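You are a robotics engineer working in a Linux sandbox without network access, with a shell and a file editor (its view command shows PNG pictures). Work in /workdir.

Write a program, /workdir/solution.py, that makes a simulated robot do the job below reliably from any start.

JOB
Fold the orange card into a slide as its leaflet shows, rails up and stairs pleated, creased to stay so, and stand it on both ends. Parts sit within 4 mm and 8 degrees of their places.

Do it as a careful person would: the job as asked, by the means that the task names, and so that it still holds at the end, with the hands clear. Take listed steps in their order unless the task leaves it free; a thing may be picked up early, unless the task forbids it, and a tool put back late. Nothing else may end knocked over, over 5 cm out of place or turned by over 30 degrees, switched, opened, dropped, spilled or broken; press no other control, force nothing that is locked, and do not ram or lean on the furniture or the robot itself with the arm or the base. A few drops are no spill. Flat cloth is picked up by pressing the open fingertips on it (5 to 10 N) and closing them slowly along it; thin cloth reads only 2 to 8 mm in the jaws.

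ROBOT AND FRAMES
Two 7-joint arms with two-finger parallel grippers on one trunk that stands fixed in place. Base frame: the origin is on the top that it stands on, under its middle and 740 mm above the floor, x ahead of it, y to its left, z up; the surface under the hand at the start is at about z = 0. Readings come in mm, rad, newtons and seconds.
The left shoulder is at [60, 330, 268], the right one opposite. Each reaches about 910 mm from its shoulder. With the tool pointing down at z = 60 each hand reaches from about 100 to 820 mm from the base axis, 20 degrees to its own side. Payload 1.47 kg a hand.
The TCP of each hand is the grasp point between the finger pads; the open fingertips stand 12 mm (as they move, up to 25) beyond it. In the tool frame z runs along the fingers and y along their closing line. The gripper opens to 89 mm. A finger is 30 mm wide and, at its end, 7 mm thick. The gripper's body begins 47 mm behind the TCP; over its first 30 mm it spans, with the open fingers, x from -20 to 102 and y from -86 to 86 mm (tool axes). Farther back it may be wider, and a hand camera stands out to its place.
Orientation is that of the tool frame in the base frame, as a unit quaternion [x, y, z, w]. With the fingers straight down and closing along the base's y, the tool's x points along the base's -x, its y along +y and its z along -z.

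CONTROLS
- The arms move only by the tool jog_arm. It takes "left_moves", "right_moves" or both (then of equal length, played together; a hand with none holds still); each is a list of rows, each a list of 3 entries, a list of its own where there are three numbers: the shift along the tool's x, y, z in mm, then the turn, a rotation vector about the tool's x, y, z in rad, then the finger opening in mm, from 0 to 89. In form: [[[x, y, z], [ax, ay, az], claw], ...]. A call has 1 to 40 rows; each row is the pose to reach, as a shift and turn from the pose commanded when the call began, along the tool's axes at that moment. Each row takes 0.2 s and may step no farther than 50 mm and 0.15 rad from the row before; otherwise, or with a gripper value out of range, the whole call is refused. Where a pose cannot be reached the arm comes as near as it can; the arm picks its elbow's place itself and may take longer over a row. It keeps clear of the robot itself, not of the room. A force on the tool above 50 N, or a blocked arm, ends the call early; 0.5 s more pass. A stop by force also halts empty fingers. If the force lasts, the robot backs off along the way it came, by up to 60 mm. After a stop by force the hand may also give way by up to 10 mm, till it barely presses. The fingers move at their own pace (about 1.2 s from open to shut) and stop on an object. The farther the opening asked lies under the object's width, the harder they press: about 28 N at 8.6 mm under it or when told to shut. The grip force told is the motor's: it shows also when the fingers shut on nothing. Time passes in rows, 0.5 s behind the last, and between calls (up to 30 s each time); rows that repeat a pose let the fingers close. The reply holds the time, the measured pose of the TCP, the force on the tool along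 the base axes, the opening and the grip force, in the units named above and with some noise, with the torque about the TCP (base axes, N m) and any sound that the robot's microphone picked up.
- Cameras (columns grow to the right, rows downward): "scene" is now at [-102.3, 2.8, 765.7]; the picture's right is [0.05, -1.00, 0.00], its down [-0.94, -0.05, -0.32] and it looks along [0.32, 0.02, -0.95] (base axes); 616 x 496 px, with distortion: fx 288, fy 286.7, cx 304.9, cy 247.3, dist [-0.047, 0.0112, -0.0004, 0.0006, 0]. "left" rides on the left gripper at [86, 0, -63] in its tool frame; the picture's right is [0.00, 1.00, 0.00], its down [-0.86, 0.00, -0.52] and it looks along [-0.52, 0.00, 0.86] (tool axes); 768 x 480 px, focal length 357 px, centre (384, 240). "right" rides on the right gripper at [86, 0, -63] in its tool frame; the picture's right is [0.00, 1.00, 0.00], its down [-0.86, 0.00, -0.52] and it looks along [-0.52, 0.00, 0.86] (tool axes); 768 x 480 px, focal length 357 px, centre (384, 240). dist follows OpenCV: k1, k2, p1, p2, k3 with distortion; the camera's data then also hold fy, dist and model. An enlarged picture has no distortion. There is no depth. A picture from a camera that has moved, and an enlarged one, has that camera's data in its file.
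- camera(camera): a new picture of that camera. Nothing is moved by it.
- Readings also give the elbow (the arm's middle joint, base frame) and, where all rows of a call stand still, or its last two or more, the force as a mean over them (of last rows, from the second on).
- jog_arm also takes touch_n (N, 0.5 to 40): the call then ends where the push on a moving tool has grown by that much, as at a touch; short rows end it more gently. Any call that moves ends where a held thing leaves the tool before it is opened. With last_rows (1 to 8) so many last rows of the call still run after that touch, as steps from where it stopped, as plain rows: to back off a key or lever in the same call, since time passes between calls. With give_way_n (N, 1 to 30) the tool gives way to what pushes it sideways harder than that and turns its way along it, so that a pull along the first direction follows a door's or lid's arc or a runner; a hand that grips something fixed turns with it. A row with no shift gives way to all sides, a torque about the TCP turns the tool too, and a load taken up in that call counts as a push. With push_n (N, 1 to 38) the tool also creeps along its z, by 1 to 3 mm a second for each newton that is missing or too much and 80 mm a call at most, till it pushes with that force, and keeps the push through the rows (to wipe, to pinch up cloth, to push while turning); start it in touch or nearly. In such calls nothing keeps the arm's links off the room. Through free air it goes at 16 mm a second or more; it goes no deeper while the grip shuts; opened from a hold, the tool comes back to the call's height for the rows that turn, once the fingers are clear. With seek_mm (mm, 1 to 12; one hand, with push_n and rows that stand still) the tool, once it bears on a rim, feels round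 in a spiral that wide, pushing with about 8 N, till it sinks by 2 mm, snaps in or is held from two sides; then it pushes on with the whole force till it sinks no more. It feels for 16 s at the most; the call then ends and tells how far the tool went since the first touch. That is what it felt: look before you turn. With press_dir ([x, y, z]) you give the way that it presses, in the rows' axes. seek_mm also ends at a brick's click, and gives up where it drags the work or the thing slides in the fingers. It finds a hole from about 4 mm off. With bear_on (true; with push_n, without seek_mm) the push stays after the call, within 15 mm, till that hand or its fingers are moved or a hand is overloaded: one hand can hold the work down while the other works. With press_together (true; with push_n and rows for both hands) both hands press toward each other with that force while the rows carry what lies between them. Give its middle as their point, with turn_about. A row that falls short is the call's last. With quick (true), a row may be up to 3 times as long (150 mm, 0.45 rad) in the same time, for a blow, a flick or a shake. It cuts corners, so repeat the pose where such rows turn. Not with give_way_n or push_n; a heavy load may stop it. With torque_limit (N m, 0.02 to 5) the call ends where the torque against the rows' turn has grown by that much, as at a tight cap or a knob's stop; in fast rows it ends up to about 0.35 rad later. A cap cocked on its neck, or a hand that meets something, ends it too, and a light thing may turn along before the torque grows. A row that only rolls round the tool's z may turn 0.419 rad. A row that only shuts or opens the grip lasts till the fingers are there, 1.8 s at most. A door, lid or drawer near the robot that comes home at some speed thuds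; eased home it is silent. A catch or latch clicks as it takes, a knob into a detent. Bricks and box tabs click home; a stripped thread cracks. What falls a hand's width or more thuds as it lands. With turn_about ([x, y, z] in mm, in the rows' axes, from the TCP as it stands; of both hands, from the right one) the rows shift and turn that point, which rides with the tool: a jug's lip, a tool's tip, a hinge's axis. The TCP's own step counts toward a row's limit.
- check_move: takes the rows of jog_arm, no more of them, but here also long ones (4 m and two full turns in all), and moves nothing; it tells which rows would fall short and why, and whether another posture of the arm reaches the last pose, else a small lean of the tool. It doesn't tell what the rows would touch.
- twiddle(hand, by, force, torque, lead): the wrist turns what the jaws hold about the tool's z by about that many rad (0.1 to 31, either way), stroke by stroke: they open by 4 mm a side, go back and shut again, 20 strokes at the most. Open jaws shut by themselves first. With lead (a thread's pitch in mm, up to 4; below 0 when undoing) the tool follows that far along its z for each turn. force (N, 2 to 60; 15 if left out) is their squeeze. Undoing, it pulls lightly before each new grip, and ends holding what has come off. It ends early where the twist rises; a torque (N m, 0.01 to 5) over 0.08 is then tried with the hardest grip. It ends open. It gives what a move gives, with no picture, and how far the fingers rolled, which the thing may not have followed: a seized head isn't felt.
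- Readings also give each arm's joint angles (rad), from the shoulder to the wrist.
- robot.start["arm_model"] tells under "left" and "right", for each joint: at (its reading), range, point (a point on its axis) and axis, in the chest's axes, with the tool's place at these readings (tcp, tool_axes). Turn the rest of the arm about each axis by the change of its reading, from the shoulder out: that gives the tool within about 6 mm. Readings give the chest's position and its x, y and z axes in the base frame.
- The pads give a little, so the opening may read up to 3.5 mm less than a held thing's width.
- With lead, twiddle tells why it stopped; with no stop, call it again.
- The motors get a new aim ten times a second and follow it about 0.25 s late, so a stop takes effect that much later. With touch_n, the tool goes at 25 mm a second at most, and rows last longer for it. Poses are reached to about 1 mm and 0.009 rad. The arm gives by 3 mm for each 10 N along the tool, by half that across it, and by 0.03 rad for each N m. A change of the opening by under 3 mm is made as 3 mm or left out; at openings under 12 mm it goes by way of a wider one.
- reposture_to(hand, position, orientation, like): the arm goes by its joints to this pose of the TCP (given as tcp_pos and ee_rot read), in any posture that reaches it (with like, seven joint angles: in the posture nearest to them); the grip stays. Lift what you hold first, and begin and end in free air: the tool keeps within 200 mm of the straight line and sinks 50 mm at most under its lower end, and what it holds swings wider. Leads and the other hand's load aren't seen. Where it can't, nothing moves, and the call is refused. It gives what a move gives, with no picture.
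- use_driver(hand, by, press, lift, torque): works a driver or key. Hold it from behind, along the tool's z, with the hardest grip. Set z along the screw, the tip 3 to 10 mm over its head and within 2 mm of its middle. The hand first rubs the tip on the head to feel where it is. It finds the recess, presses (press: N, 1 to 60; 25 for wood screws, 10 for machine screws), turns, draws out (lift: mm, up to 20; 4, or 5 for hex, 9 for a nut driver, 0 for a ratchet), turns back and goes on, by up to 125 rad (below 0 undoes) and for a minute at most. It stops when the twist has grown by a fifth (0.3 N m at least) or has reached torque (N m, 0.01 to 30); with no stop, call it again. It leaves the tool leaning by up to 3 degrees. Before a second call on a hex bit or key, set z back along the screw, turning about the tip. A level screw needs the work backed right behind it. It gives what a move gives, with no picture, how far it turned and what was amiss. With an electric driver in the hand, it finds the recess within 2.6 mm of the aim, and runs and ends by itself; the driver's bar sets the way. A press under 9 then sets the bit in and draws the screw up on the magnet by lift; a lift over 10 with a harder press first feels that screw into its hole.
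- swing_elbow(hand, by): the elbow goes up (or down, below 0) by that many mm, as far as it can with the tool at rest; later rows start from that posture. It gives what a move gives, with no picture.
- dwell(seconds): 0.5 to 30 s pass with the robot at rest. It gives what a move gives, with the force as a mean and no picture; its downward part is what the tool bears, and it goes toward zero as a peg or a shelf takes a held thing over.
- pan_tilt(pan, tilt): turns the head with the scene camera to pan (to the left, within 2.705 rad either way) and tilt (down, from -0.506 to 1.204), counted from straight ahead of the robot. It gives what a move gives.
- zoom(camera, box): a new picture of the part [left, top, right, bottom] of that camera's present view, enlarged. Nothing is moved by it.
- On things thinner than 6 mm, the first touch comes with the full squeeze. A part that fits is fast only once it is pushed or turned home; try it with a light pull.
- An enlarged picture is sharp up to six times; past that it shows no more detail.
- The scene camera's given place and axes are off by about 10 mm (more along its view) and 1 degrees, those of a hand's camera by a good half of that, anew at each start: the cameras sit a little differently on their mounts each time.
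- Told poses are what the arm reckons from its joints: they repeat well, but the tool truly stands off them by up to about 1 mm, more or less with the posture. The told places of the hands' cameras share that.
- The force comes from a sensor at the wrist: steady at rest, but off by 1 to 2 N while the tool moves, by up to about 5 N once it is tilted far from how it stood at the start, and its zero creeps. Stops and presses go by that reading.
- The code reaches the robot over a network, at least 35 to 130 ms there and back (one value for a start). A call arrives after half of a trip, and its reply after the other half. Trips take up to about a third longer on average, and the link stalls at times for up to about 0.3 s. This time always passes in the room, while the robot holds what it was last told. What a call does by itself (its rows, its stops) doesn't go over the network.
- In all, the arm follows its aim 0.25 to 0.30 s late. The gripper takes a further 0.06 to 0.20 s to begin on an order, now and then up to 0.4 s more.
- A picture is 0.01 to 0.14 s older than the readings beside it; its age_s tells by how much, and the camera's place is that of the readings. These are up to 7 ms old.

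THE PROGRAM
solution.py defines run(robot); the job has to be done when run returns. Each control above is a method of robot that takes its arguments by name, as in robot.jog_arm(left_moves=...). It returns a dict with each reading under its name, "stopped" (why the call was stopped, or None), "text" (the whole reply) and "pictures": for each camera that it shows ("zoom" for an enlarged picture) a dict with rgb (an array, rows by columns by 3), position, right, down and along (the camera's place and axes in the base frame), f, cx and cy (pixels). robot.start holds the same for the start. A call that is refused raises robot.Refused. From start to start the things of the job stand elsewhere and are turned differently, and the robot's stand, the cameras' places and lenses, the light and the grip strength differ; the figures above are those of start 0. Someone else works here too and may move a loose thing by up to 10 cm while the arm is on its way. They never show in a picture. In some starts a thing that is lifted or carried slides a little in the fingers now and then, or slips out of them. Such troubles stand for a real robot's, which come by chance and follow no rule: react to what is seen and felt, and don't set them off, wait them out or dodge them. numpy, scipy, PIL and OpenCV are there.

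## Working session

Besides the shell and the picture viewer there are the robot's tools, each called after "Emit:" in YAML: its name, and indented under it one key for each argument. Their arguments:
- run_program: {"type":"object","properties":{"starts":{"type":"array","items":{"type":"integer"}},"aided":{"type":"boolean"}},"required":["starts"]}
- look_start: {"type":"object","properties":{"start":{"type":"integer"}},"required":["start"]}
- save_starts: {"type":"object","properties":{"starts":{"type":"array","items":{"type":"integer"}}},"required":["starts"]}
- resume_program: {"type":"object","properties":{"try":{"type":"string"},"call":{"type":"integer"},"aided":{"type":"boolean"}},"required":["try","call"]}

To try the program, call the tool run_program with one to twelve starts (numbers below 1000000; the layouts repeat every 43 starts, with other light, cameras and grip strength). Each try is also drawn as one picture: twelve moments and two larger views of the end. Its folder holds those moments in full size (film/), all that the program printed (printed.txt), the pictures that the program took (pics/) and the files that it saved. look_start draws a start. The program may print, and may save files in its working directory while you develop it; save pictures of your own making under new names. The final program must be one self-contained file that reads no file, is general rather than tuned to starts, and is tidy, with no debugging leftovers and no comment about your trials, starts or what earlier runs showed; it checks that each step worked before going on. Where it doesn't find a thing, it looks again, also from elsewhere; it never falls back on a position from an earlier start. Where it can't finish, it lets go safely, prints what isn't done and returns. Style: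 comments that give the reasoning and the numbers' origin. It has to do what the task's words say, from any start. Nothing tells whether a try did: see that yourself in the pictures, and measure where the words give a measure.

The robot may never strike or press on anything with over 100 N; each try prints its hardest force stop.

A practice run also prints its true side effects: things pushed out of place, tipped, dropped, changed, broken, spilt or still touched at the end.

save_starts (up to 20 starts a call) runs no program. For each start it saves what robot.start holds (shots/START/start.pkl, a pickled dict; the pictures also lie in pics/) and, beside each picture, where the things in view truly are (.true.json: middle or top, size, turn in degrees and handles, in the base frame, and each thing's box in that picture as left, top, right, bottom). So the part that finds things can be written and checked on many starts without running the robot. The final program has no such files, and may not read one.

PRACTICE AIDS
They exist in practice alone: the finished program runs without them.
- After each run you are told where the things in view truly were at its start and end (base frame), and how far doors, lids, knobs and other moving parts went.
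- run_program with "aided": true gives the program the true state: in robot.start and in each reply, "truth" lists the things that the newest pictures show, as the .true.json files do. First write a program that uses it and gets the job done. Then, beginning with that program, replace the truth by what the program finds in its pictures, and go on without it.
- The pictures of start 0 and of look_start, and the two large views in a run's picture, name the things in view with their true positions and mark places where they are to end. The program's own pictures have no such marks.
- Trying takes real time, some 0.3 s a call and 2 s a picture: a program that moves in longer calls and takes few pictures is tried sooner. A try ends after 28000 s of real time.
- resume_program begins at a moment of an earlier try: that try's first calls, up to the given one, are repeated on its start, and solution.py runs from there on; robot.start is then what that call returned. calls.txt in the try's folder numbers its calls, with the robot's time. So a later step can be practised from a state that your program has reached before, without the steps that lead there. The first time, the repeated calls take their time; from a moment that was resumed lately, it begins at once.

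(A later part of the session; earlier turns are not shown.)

```bash
cd /workdir; cat src/f_rig.py
```

```text
# ----------------------------------------------------------------------------------------------- moving

NOWHERE = shift(z=-5000)        # the frame of a card that is yet to be found


class Hand:
    def __init__(self, start, side):
        self.side, self.sign, self.arm = side, 1 if side == 'left' else -1, Arm(start, side)
        self.parked = np.full(7, np.inf)

    def read(self, reply):
        key = self.side + '_'
        self.at = pose(Rotation.from_quat(reply[key + 'ee_rot']).as_matrix(), reply[key + 'tcp_pos'])
        self.q = np.array(reply[key + 'joint angles'])
        self.opening = reply[key + 'finger_gap']

    def balls(self):
        return np.column_stack(self.arm.balls(self.q, hand_balls(self.opening)))


def best_worth(postures):
    return postures[0][0] if postures else -np.inf


class Rig:
    """The robot's controls in terms of poses, with ways that keep clear of the room."""

    def __init__(self, robot):
        self.robot, self.room, self.card = robot, None, Card(NOWHERE)
        self.hands = [Hand(robot.start, side) for side in SIDES]
        # The errors of the cameras' told places are those of the robot's description.
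        self.cameras = {'scene': Camera(12, 1.), 'left': Camera(6, .6), 'right': Camera(6, .6)}
        self.cameras['scene'].wood = commonest(warmth(robot.start['pictures']['scene']['rgb']), .34, .95)
        self.random = np.random.default_rng(0)
        self.note(robot.start)
        for hand in self.hands:
            hand.aim, hand.gap = hand.at, min(89., hand.opening)

    def other(self, hand):
        return self.hands[hand is self.hands[0]]

    def load(self, holder):
        """Balls of the card if that hand holds it, in its tool's frame; with None, if it is on the table."""
        if self.card.holder is not holder:
            return np.zeros((0, 4))
        return moved(self.card.frame, card_balls(self.card.folds, self.card.anchor))

    def note(self, reply):
        for hand in self.hands:
            hand.read(reply)
            if reply.get('stopped'):        # after a stop both arms go on from where they are
                hand.aim = hand.at
        return (reply.get('stopped') or '').split('\n')[0]

    def play(self, hand, poses, gap=None, **options):
        """Plays one row a pose. Gives why it was stopped, or ''."""
        hand.gap = hand.gap if gap is None else float(gap)
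        for first in range(0, len(poses), 40):
            batch = poses[first:first + 40]
            steps = [inv(hand.aim) @ goal for goal in batch]
            rows = [[step[:3, 3].tolist(), rotvec(step).tolist(), hand.gap] for step in steps]
            hand.aim = batch[-1]
            stopped = self.note(self.robot.jog_arm(**{hand.side + '_moves': rows}, **options))
            if stopped:
                return stopped
        return ''

    def go(self, hand, *poses, mm=30., rad=.12, gap=None):
        """Goes straight through the poses and makes sure that the hand got there."""
        stopped = self.play(hand, route([hand.aim, *poses], mm, rad) + [poses[-1]], gap)
        far, wide = apart(hand.at, poses[-1])
        if stopped:
            raise Trouble(f'the {hand.side} hand was stopped: {stopped}')
        if far > 5 or wide > .05:
            hand.aim = hand.at
            raise NoWay(f'the {hand.side} hand fell short by {far:.0f} mm and {wide:.2f} rad')

    def follow(self, hand, poses):
        """Plays the poses against whatever the card sets against them."""
        stopped = self.play(hand, poses + poses[-1:])
        if stopped:
            raise Trouble(f'the {hand.side} hand was stopped: {stopped}')

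    def grip(self, hand, gap):
        # A row that only works the fingers lasts till they are there; the second lets them settle.
        self.play(hand, [hand.aim] * 2, gap)

    def pinch(self, hand):
        self.grip(hand, 0)
        return self.holds(hand)

    def take_hold(self, hand, before, pinch, gap, mm=12.):
        self.go(hand, before, gap=gap)
        self.go(hand, pinch, mm=mm)
        if not self.pinch(hand):
            self.go(hand, before, gap=gap)
            raise Missed(f'the {hand.side} fingers missed the card')

    @staticmethod
    def holds(hand):
        """The opening reads 2 mm on the card and 0 on nothing."""
        return 1 < hand.opening < 4

    def wait(self, seconds):
        self.note(self.robot.dwell(seconds=seconds))

    def settle(self):
        """With both hands free of each other, takes their measured poses as the base of the next rows."""
        self.wait(.5)
        for hand in self.hands:
            hand.aim = hand.at

    def view(self, name):
        picture = self.robot.camera(camera=name)['pictures'][name]
        balls = np.vstack([STAND_BALLS] + [hand.balls() for hand in self.hands])
        return View(picture, self.cameras[name], balls, {hand: hand.at for hand in self.hands})

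    def clearance(self, hand, q, gap, working=False):
        """The least distance of arm, hand and load from room and robot in each posture of q.

        At work, the hand is meant to come close to the table, the card and the other hand."""
        own = hand_balls(gap)
        centres, radii = hand.arm.balls(q, np.vstack([own, self.load(hand)]))
        links, mate = len(LINK_BALLS), self.other(hand)
        solid = np.r_[UPPER_ARM:links, links + FINGER_BALLS:links + len(own)] if working else np.r_[UPPER_ARM:len(radii)]
        others = mate.balls()[:links] if working else np.vstack([mate.balls(), moved(mate.at, self.load(mate)), self.load(None)])
        return np.min([(self.room.to_things(centres[..., SHOULDER:, :]) - radii[SHOULDER:]).min(-1),
                       (self.room.to_table(centres[..., solid, :]) - radii[solid]).min(-1),
                       ball_gaps(centres[..., WRIST:, :], radii[WRIST:], centres[..., :UPPER_ARM, :], radii[:UPPER_ARM]),
                       ball_gaps(centres, radii, others[:, :3], others[:, 3])], 0)

    def postures(self, hand, poses, gap, seeds=40, like=None):
        """Postures at the first pose from which the hand can jog through the rest, as (worth, posture), best first."""
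        arm = hand.arm
        q = np.vstack([hand.q if like is None else like, arm.seeds(seeds, self.random)])
        q, miss = arm.solve(poses[0], q, 30)
        q = q[miss < .5]
        worth = self.worth(hand, q, [poses[0]] + route(poses, 40, .15), gap) - 1.5 * abs(q - hand.q).sum(-1)
        return [(worth[i], q[i]) for i in np.argsort(-worth) if worth[i] > -np.inf]

    def worth(self, hand, q, path, gap):
        """How well the hand can jog along path from each of the postures; minus infinity where it cannot."""
        ways, room = hand.arm.track(q, path)
        clear = np.zeros(len(q))
        clear[room > 0] = self.clearance(hand, ways[:, room > 0], gap, working=True).min(0)
        # Clearance counts up to 40 mm and the joints' room up to 0.3 rad.
        return np.where(clear > MARGIN / 2, np.minimum(clear, 40) + 60 * np.minimum(room, .3), -np.inf)

    def leaning(self, hand, q):
        """The turn that would set the held card level, in each posture."""
        normal = (hand.arm.tool(q) @ self.card.frame)[..., :3, 2]
        return unit(np.cross(normal, Z) + 1e-9) * np.arccos(np.clip(normal[..., 2:], -1, 1))

    def joint_way(self, hand, goal, level):
        """Postures that lead to goal on straight lines of the joints, clear of everything; None if none are found.

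        Trees of such lines grow from both ends towards random postures till they meet. With level, the held card
        keeps within 25 degrees of it."""
        at_ends = self.clearance(hand, np.array([hand.q, goal]), hand.gap)
        if at_ends[1] < 0:
            return None
        needed = min(2 * MARGIN, at_ends.min() - 2)

        def free(a, b):
            a, b = np.broadcast_arrays(a, b)
            good = np.ones(len(a), bool)
            # A coarse pass weeds out most lines cheaply; the fine one looks every 0.04 rad.
            for count in (5, int(abs(b - a).max(initial=0) / .04) + 2):
                if good.any():
                    q = a[good] + np.linspace(0, 1, count)[:, None, None] * (b - a)[good]
                    steady = np.linalg.norm(self.leaning(hand, q), axis=-1).max(0) < np.radians(25) if level else True
                    good[good] = steady & (self.clearance(hand, q, hand.gap).min(0) > needed)
            return good

        def nearest(tree, postures):
            return np.linalg.norm(np.array([way[-1] for way in tree]) - postures[:, None], axis=-1).argmin(1)

        def straightened(way):
            ahead = np.flatnonzero(free(way[0], np.array(way[1:])) | (np.arange(len(way) - 1) == 0))[-1] + 1
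            return [way[ahead]] + (straightened(way[ahead:]) if ahead < len(way) - 1 else [])

        trees, new = ([[hand.q]], [[goal]]), [[goal]]
        for count in range(60):
            tree = trees[count % 2]
            ends = np.array([way[-1] for way in new]).reshape(-1, 7)
            mates = [tree[i] for i in nearest(tree, ends)]
            for i in np.flatnonzero(free(ends, np.array([way[-1] for way in mates]).reshape(-1, 7)))[:1]:
                return straightened((mates[i] + new[i][::-1])[::-1 if count % 2 else 1])
            targets = hand.arm.seeds(100, self.random)
            stems = [tree[i] for i in nearest(tree, targets)]
            starts = np.array([way[-1] for way in stems])
            ends = starts + unit(targets - starts) * self.random.uniform(.1, 1., (len(stems), 1))
            if level:
                tools = hand.arm.tool(ends)
                tools[:, :3, :3] = Rotation.from_rotvec(self.leaning(hand, ends)).as_matrix() @ tools[:, :3, :3]
                ends = np.clip(hand.arm.solve(tools, ends, 2)[0], hand.arm.low + JOINT_ROOM, hand.arm.high - JOINT_ROOM)
            new = [stems[i] + [ends[i]] for i in np.flatnonzero(free(starts, ends))]
            tree += new
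        return None

    def travel(self, hand, goals, level=False):
        """Takes the arm by its joints to the first of the postures to which there is a way."""
        for goal in goals:
            way = self.joint_way(hand, goal, level)
            if way is None:
                continue
            try:
                for a, b in zip([hand.q] + way, way):
                    # In pieces of 0.6 rad the tool keeps near a straight line, so reposture_to makes no way of its own.
                    for q in np.linspace(a, b, int(np.ceil(abs(b - a).max() / .6 - .01)) + 1)[1:]:
                        self.repose(hand, q)
                return
            except self.robot.Refused:
                continue
        raise NoWay(f'the {hand.side} arm finds no clear way')

    def repose(self, hand, q, halvings=3):
        goal = hand.arm.tool(q)
        try:
            stopped = self.note(self.robot.reposture_to(
                hand=hand.side, position=goal[:3, 3].tolist(), like=q.tolist(),
                orientation=Rotation.from_matrix(goal[:3, :3]).as_quat().tolist()))
        except self.robot.Refused:
            # Where two joints' axes are nearly in line it finds only short ways.
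            if not halvings:
                raise
            for part in ((hand.q + q) / 2, q):
                self.repose(hand, part, halvings - 1)
            return
        if stopped:
            raise Trouble(f'the {hand.side} arm was stopped on its way: {stopped}')
        hand.aim = goal

    def reach(self, hand, poses, gap, like=None):
        """Brings the hand to the first pose, in a posture from which it can jog through the rest."""
        if gap != hand.gap:
            self.grip(hand, gap)
        options = self.postures(hand, poses, gap, 120, like)
        self.travel(hand, [q for _, q in options[:6]])
        self.go(hand, poses[0])

    def park(self, hand):
        """Stands the upper arm upright, with the shoulder's bulge turned outward and the hand hanging some 400 mm out
        and up: clear of the table, of the head's view and of the other arm's way. Next to a wall the forearm is raised."""
        if abs(hand.q - hand.parked).max() < .1:
            return
        bulge, outward, raised = np.transpose(list(itertools.product((2.6, -2.6), np.radians(np.arange(-55, 150, 20)), (0, 1))))
        q = [0, .15, 0, 1.55, 0, 1.6, np.clip(hand.q[6], -2.5, 2.5)] + np.outer(raised, [0, 0, 0, -.85, 0, -.9, 0])
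        q[:, :3:2] = hand.sign * np.sign(hand.arm.axes[0, 2]) * np.c_[bulge, wrap(outward - bulge)]
        clear = np.where(hand.arm.room(q).min(-1) > 0, self.clearance(hand, q, hand.gap), 0)
        worth = np.minimum(clear, 60) - np.where(raised, 4 + abs(outward - .45), 5 * abs(outward - .45)) + bulge
        self.travel(hand, [q[i] for i in np.argsort(-worth) if clear[i] > MARGIN][:6])
        hand.parked = hand.q
```

```bash
cd /workdir; cat src/i_fold.py
```

```text
# ---------------------------------------------------------------------------------------------- folding
# A crease bent to q degrees and held there springs back to 0.6 (q - 10) + 6; it settles with a time constant of 4 s.
# Towards the printed face it goes as far as the fingers allow; the other way the card stops it at 140, which leaves 84.

HOLD = 12.
DEEP = 14.              # how deep the strip is pinched from its side
PLATFORM_GRIP = 177.    # 2 mm clear of the platform's crease; the top riser needs 11 of the other 12 mm to fold fully
PLATFORM_MIDDLE = 182.
# The platform is bent so far that it stands 6 degrees past the leaflet's angle: a flatter slide loads its top riser more.
PLATFORM_BEND, PLATFORM_STANDS = -86., -47.8
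RAIL_GRIP = 40.         # close to the holding fingers, so that the card cannot twist between them
ASTRIDE_RAIL = RAIL + 2 * 8
STOP = 5.               # the holding fingers sit so far off the middle; their edge then stops a rail at 148 degrees
# For each fold of the stairs: how far past the crease the fingers begin, and the stairs' folds that the hand goes
# through; the last of them is held. Finished creases are soft, so for the last two the pleats above are first
# gathered, which makes them firm. None leaves a fold as it is.
PLEATS = {1: (16, [(-144,)]),
          2: (19, [(None, 152.5)]),
          3: (16, [(None, None, -143)]),
          4: (19, [(-120, 120, -125), (-140, 130, -100), (-140, 130, -100, 148)]),
          5: (15, [(-130, 130, -130, 130), (-140, 125, -140, 125), (-140, 125, -140, 125, -149)])}
LAST = max(PLEATS)
SET = np.array([-52., -84., 88., -84., 88., -84., 89., 89.])        # where the folds spring back to, while the card hangs
EASED = np.array([-53., -88., 93., -88., 93., -88., 66., 66.])      # and where the fingers let go of them
# Where the card is folded, for the left hand as first hand: x, y, heading, z, and the roll towards the other hand.
# A search on the arms' model found these to leave both arms the most room; the later ones serve where a wall is near.
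CHUTE_STAGES = [(330, -110, -.8, 530, .9), (370, 240, -.45, 530, .9), (230, 110, -.45, 530, .9), (180, 100, -.45, 530, .9)]
STAIRS_STAGES = [(240, 120, 0, 540, 0), (180, -100, 0, 540, 0), (240, 120, .45, 480, 0), (120, -250, -.45, 540, 0)]
LEAST = np.array([36., 78., 81., 78., 81., 78., 84., 84.])          # a fold is taken as made from these angles on


def side_pinch(x, side, depth=DEEP, height=0., gap=THICK):
    """The tool in the flat card's frame, coming from one side, its tips so deep inside the strip's edge."""
    return fingers_at(np.array([x, side * (HALF - depth), height]), -side * Y, X, gap)


def with_folds(folds, changes):
    return np.array([changes.get(i) if changes.get(i) is not None else fold for i, fold in enumerate(folds)])


def swing(base, anchor, panel, grip, stages):
    """The poses of a hand that grips a panel while the folds go through the stages, 5 degrees a step."""
    poses = []
    for a, b in zip(stages, stages[1:]):
        count = int(np.ceil(max(abs(b - a).max(), abs((b - a).sum()), 1) / 5))
        poses += [base @ panel_frames(folds, anchor)[panel] @ grip for folds in np.linspace(a, b, count + 1)[1:]]
    return poses


def inspect(rig, views, mm=3., bend=4., doubtful=()):
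    """Fits the held card to the views. Between the pads it can only have slid and turned in its own plane. If it does
    not fit well within so many mm, it is looked for farther off, and with the doubtful folds half open and flat."""
    held = rig.card
    if not rig.holds(held.holder):
        raise Trouble('the card has left the fingers')

    def fit(shares, far, bend):
        folds = with_folds(held.folds, {fold: share * held.folds[fold] for fold, share in zip(doubtful, shares)})
        return Card(held.frame, folds, held.anchor, held.holder).fitted(views, [far, far, .5, .01, .01, far / 100], bend, 4 * far)

    fits = [fit((), mm, bend)]
    if fits[0].match < SURE:
        wide = with_folds(bend * np.ones(8), dict.fromkeys(doubtful, 20))
        fits.append(fit((), 2 * mm + 4, bend))
        fits += [fit(shares, 3., wide) for shares in itertools.product((1, .5, 0), repeat=len(doubtful)) if shares]
    # A fold that is out of sight fits at any angle, so of like fits the one that is least changed wins.
    card = max(fits, key=lambda rival: rival.merit - abs(rival.folds - held.folds).sum() / 20)
    if card.match < FOUND:
        raise Trouble('the card is not as it should be in the hand')
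    rig.card = card
    return card


def bent(card):
    return np.flatnonzero(abs(card.folds) > 20)


def unmade(card):
    return np.flatnonzero(card.folds * np.sign(LEAFLET) < LEAST)


def usable_stages(rig, first, stages, ways):
    """Yields the stages, mirrored as need be, and places round them: first where both hands have ample room for their
    ways, then the tight ones, best first."""
    nearby = np.tile(stages, (4, 1)) + rig.random.uniform(-1, 1, (4 * len(stages), 5)) * (100, 150, .4, 40, 0)
    tight = []
    for x, y, yaw, z, roll in [*stages, *nearby]:
        stage = on_table(x, first.sign * y, first.sign * yaw, z) @ turn(X, -first.sign * roll)
        worth = min(best_worth(rig.postures(hand, way, gap, seeds=80)) for hand, way, gap in ways(stage))
        if worth > 30:
            yield stage
        elif worth > -np.inf:
            tight.append((worth, stage))
    yield from (stage for _, stage in sorted(tight, key=lambda entry: -entry[0]))


def take_stage(rig, first, stages, ways):
    """Brings the holding hand, and then the free one, to the start of its way at a stage."""
    free = rig.other(rig.card.holder)
    rig.park(free)
    for stage in itertools.islice(usable_stages(rig, first, stages, ways), 4):
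        with suppress(NoWay):
            for hand, way, gap in ways(stage):
                rig.reach(hand, way, gap if hand is free else 0)
            return
        rig.park(free)
    raise NoWay('the hands find no place to work together')


class Chute:
    """The work done while the first hand holds the chute's foot: it rolls the card about its length to offer it to the
    second hand, which comes from the side."""

    def __init__(self, rig):
        self.rig, self.holder = rig, rig.card.holder
        self.helper, self.side = rig.other(self.holder), -self.holder.sign
        self.facing, self.angle = np.sign(rig.card.frame[0, 1]), np.pi / 2
        self.stage = None
        take_stage(rig, self.holder, CHUTE_STAGES, self.ways)
        # Views from three rolls of either hand tell the card's seat apart from the camera's error. If the card slides
        # between them they disagree, and the look before the next step has to find it.
        views = [self.view(look, tilt) for look, tilt in ((-np.pi / 2, .6), (-np.pi / 2, 0), (0, -.6), (np.pi / 2, 0))]
        with suppress(Trouble):
            if inspect(rig, views, 5., self.loose_folds(), bent(rig.card)).match > SURE:
                rig.card.learn()

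    def ways(self, stage):
        """Takes that stage, and gives for each hand the outline of all that it will do there and its opening."""
        self.stage, grip, holding = stage, foot_pinch(self.facing), []
        for rail, angles in ((-self.side, (.5, .75, 1)), (self.side, (.75, .5, .25, 0))):
            holding += [self.rolled(np.pi * a) @ grip for a in angles]
            over = with_folds(FLAT, {RAIL_FOLD[rail]: 120})
            holding += swing(self.rolled(np.pi * angles[-1]), RAIL_FOLD[rail] + 1, CHUTE, grip, [FLAT, over, FLAT])[3::4]
        helping = [self.look_from(np.pi * a) for a in (-.5, 0, .5, 0)] + [stage @ side_pinch(RAIL_GRIP, self.side)]
        helping += swing(stage, CHUTE, PLATFORM, side_pinch(PLATFORM_GRIP, self.side), [FLAT, 2 * LEAFLET])[::4]
        return (self.holder, holding + [holding[-1] @ shift(z=-70)], JAWS), (self.helper, helping, JAWS)

    def rolled(self, angle):
        """The card with its printed face up at 0, towards the helper at a quarter turn and down at half a turn."""
        return self.stage @ turn(X, -self.side * angle)

    def roll_to(self, angle):
        seat = inv(self.rig.card.frame)
        self.rig.go(self.holder, *[self.rolled(a) @ seat for a in np.linspace(self.angle, angle, 4)[1:]])
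        self.angle = angle

    def look_from(self, angle):
        return self.rolled(np.pi / 2) @ shift(120) @ turn(Z, angle) @ fingers_at(X * 15 + Z * 115, -Z, X)

    def view(self, angle=np.pi / 2, tilt=0.):
        self.rig.go(self.helper, self.look_from(angle))
        self.roll_to(np.pi / 2 + tilt)
        return self.rig.view(self.helper.side)

    def offer(self, rail):
        """Rolls the card till that rail is the helper's, and gives the card's frame; it may have slid on the way."""
        view = self.view(tilt=-rail * self.side * np.pi / 2)
        return inspect(self.rig, [view], bend=self.loose_folds() / 4).panels()[CHUTE]

    def take_hold(self, frame, x, side, depth=DEEP):
        """The helper pinches the card from the side. Gives the pose to which it is to go back."""
        away, pinch = (frame @ side_pinch(x, side, far) for far in (-70, depth))
        self.rig.take_hold(self.helper, away, pinch, JAWS)
        return away

    def make_stop(self, frame, rail):
        """While the helper holds the card, the holder sets its fingers where they stop that rail."""
        rig, grip = self.rig, shift(y=-rail * STOP) @ foot_pinch(self.facing)
        rig.card = Card(inv(self.helper.at) @ frame, rig.card.folds, CHUTE, self.helper)
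        rig.grip(self.holder, 8)
        rig.take_hold(self.holder, self.holder.aim, frame @ grip, 8, mm=3)
        rig.card = Card(inv(grip), rig.card.folds, CHUTE, self.holder)

    def start_rail(self, rail):
        """The helper pinches the rail and the holder rolls the chute about the crease, as far as the finger between
        them allows. That breaks the crease, which is too stiff for a mere push."""
        rig, holder, helper, fold = self.rig, self.holder, self.helper, RAIL_FOLD[rail]
        frame = self.offer(rail)
        away = self.take_hold(frame, RAIL_GRIP, rail, -7)
        self.make_stop(frame, rail)
        grip = inv(rig.card.frame)
        flat, over, eased = (with_folds(rig.card.folds, {fold: angle}) for angle in (0, 118, EASED[fold]))
        rig.card.folds = eased
        rig.follow(holder, swing(frame, fold + 1, CHUTE, grip, [flat, over]))
        rig.wait(HOLD / 2)
        rig.follow(holder, swing(frame, fold + 1, CHUTE, grip, [over, eased]))
        rig.grip(helper, 12)
        rig.go(helper, away, mm=12)
        rig.follow(holder, swing(frame, fold + 1, CHUTE, grip, [eased, flat]))

    def crease_rail(self, rail):
        """The helper's upper finger pushes the rail over while the lower one passes under the chute; then they
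        squeeze the rail down on the holder's finger."""
        rig, helper, fold, gap = self.rig, self.helper, RAIL_FOLD[rail], 15.5
        frame = self.offer(rail)
        # The upper pad runs 9 mm over the chute, so that the rail's edge cannot slip under it and jam.
        away, near, over, level = (frame @ side_pinch(RAIL_GRIP, rail, depth, height - gap / 2, gap)
                                   for depth, height in ((-70, 9), (-12, 9), (13, 9), (13, 11)))
        rig.go(helper, away, gap=gap)
        rig.go(helper, near, mm=12)
        rig.follow(helper, route([near, over], mm=2))
        rig.play(helper, [level] * 3, 5)
        rig.wait(HOLD)
        rig.grip(helper, 44)
        rig.go(helper, away, mm=12)
        rig.card.folds[fold] = SET[fold]
        # A rail's slant shows best against the background, from half sideways.
        views = [self.view(tilt=.8 * rail * self.side * way) for way in (-1, 1)]
        inspect(rig, views, bend=self.loose_folds(), doubtful=[fold])

    def reseat(self, rail):
        frame = self.offer(rail)
        away = self.take_hold(frame, PLATFORM_MIDDLE, rail)
        self.make_stop(frame, rail)
        self.rig.grip(self.helper, JAWS)
        self.rig.go(self.helper, away, mm=12)

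    def raise_rails(self):
        """A rail that stays short is creased twice more at most, with the stop set anew."""
        for rail in (-self.side, self.side):
            fold = RAIL_FOLD[rail]
            for attempt in range(3):
                if self.rig.card.folds[fold] > SET[fold] - 3.5:
                    break
                if fold not in bent(self.rig.card):
                    self.start_rail(rail)
                elif attempt:
                    self.reseat(rail)
                self.crease_rail(rail)

    def loose_folds(self):
        return np.where(abs(self.rig.card.folds) > 20, 8., .5)

    def bend_platform(self):
        """The helper pinches the platform, bends it down and keeps the card."""
        rig, holder, helper = self.rig, self.holder, self.helper
        frame, grip = self.offer(self.side), side_pinch(PLATFORM_GRIP, self.side)
        self.take_hold(rig.card.panels()[PLATFORM], PLATFORM_GRIP, self.side)
        flat, over, eased = (with_folds(rig.card.folds, {0: angle}) for angle in (None, PLATFORM_BEND, EASED[0]))
        rig.card.folds = eased
        rig.follow(helper, swing(frame, CHUTE, PLATFORM, grip, [flat, over]))
        rig.wait(HOLD)
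        rig.follow(helper, swing(frame, CHUTE, PLATFORM, grip, [over, eased]))
        rig.card = Card(inv(grip), eased, PLATFORM, helper)
        rig.grip(holder, 12)
        rig.go(holder, holder.aim @ shift(z=-70), mm=10)


class Stairs:
    """The work done while the second hand holds the platform level; the first one faces it and pleats."""

    def __init__(self, rig):
        self.rig, self.holder = rig, rig.card.holder
        self.folder, self.side = rig.other(self.holder), -self.holder.sign
        take_stage(rig, self.folder, STAIRS_STAGES, self.ways)
        self.look(5., [fold for fold in bent(rig.card) if ACROSS[fold]][-3:]).learn()
        self.reseat(1.3)

    def ways(self, stage):
        """The folder needs a posture that serves for all folds, which roll it by 265 degrees."""
        pleating = []
        for fold in PLEATS:
            before, _, folding, _, after = self.moves(stage, fold, with_folds(EASED, dict.fromkeys(range(fold, 6), 0)))
            pleating += [before, *folding[::6], folding[-1], after]
        before, _, pressing, _ = self.pressing(stage, EASED)
        return (self.holder, [stage @ inv(self.rig.card.frame)], JAWS), (self.folder, pleating + [before, pressing[-1]], JAWS)

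    def reseat(self, mm):
        """A card that has slid in the fingers has them on a crease or in a fold's way. The hands pass it to and fro till
        it sits right to so many mm. The arms' poses are off by the same amount each time, so a miss is allowed for."""
        aim = PLATFORM_GRIP
        for attempt in range(3):
            slid = self.rig.card.frame @ side_pinch(PLATFORM_GRIP, -self.side)
            if abs(slid[0, 3]) < mm and abs(slid[2, 3]) < 4 and np.linalg.norm(rotvec(slid)) < .04:
                return
            aim += np.clip(slid[0, 3], -1.5, 1.5) if attempt else 0
            self.hand_over(PLATFORM_MIDDLE)
            self.hand_over(aim)

    def look(self, mm, doubtful):
        """Either hand sees the strip edge on, which tells the folds; the two together also tell how deep it sits."""
        views = [self.rig.view(hand.side) for hand in (self.folder, self.holder)]
        return inspect(self.rig, views, mm, np.where(abs(self.rig.card.folds) > 4, 6., 1.) * ACROSS, doubtful)

    def moves(self, base, fold, folds, extra=0.):
        """The folder's poses for one fold: before the card, pinching it, folding, easing, and before it again."""
        past, stages = PLEATS[fold]
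        grip = side_pinch(CUTS[fold + 1] + past + 15, self.side)
        stages = [with_folds(folds, dict(enumerate(stage, 1))) for stage in stages]
        stages[-1][fold] += extra * np.sign(SET[fold])
        eased = np.where((np.arange(8) <= fold) & (stages[-1] != folds), EASED, folds)
        start, back = base @ panel_frames(folds, PLATFORM)[fold + 1] @ grip, shift(z=-45)
        easing = swing(base, PLATFORM, fold + 1, grip, [stages[-1], eased])
        return [start @ back, start, swing(base, PLATFORM, fold + 1, grip, [folds] + stages), easing, easing[-1] @ back]

    def pleat(self, fold, extra=0.):
        """Makes one fold, and tells by how much it is seen to be short."""
        rig, folder, card = self.rig, self.folder, self.rig.card
        # The fingers reach up to 21 mm past the next crease; they open for what bend it has, and press it flat.
        gap = 14 + 2 * 21 * np.tan(np.radians(self.next_bend(fold)))
        flattened = with_folds(card.folds, {fold + 1: 0} if fold < LAST else {})
        # Driven past its stop, the last fold forces the tread above it open. Unlike a fresh one, a made one needs no surplus.
        extra -= (fold == LAST) * 9 * card.folds[LAST] / SET[LAST]
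        before, pinch, folding, easing, after = self.moves(card.panels()[PLATFORM], fold, flattened, extra)
        with suppress(Missed):
            rig.take_hold(folder, before, pinch, gap)
            card.folds = (card.folds + flattened) / 2
            card.folds[1:fold + 1] = SET[1:fold + 1]
            rig.follow(folder, folding)
            rig.wait(HOLD)
            rig.follow(folder, easing)
            rig.grip(folder, gap)
            rig.go(folder, after, mm=10)
        return abs(SET[fold]) - abs(self.look(2., range(max(1, fold - 2), fold + 1)).folds[fold])

    def next_bend(self, fold):
        return abs(self.rig.card.folds[fold + 1]) * (fold < LAST)

    def pleat_all(self):
        """Makes the folds from the top down. Should the card slide in the folder's fingers, folds above can give way;
        those that can still be pinched are made anew, and the last pleat gathers the others again."""
        done = []
        for _ in range(12):
            wanting = [fold for fold in unmade(self.rig.card) if fold in PLEATS]
            due = [fold for fold in wanting if self.next_bend(fold) < 50 and done.count(fold) < 3]
            if not due and done[-1:] == [LAST] and (not wanting or done[-2:] == [LAST, LAST]):
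                return
            done.append(fold := min(due, default=LAST))
            short = self.pleat(fold)
            # Fingers that sit 1 mm off bend a fold 2 degrees less. The farther down it is, the less well that is seen;
            # and where the pleats above are gathered, only half of it comes again.
            if .4 * (fold + 1) < short < 10:
                if fold == 1:
                    self.reseat(.5)
                self.pleat(fold, min(short / .6, 8) / (1 if fold < 4 else 2))

    def pressing(self, base, folds):
        """The folder's poses for closing the platform's fold again, with its upper finger on a rail's edge: before the
        card, astride the rail with 8 mm to spare, pressing, and easing off. The finger drags the rail along, so it
        moves 1 mm inward while it bears, and never outward; the rail still opens by up to 3 degrees."""
        spare, touching, bearing = (side_pinch(110, self.side, depth, RAIL + mm - ASTRIDE_RAIL / 2, ASTRIDE_RAIL)
                                    for depth, mm in ((10, 8), (10, 0), (11, 0)))
        over, eased = (with_folds(folds, {0: angle}) for angle in (PLATFORM_BEND + 3, EASED[0]))
        start, end = (base @ panel_frames(stage, PLATFORM)[CHUTE] for stage in (folds, eased))
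        pressing = [start @ touching] + swing(base, PLATFORM, CHUTE, bearing, [folds, over])
        off = end @ shift(z=8) @ bearing
        easing = swing(base, PLATFORM, CHUTE, bearing, [over, eased]) + [off] * 3 + route([off, off @ shift(z=-45)], mm=10)
        return start @ spare @ shift(z=-45), start @ spare, pressing, easing

    def mend_platform(self):
        """The platform's fold opens where the strip's end has swung against the chute, or a finger has sat on its crease."""
        rig, folder = self.rig, self.folder
        for _ in range(2):
            if rig.card.folds[0] < PLATFORM_STANDS:
                return
            self.reseat(1.3)
            before, start, pressing, easing = self.pressing(rig.card.panels()[PLATFORM], rig.card.folds)
            rig.go(folder, before, gap=ASTRIDE_RAIL)
            rig.go(folder, start, mm=12)
            rig.follow(folder, pressing)
            rig.wait(HOLD)
            rig.follow(folder, easing)
            rig.card.folds[0] = SET[0]
            self.look(1., [0])

    def hand_over(self, x, depth=DEEP):
        """The folder pinches the platform at x, as deep as the other fingers allow, and becomes the holder."""
        rig, folder, holder = self.rig, self.folder, self.holder
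        tips = apply(inv(rig.card.frame), np.outer([-15, 15], X) + tip(THICK) * Z)
        grip = side_pinch(x, self.side, min(depth, HALF - (self.side * tips[:, 1]).max() - 4))
        pinch = rig.card.panels()[PLATFORM] @ grip
        rig.take_hold(folder, pinch @ shift(z=-55), pinch, 14)
        rig.card = Card(inv(grip), rig.card.folds, PLATFORM, folder)
        self.holder, self.folder, self.side = folder, holder, -self.side
        rig.grip(holder, 14)
        rig.go(holder, holder.aim @ shift(z=-55), mm=10)
        self.look(1., [0])
```

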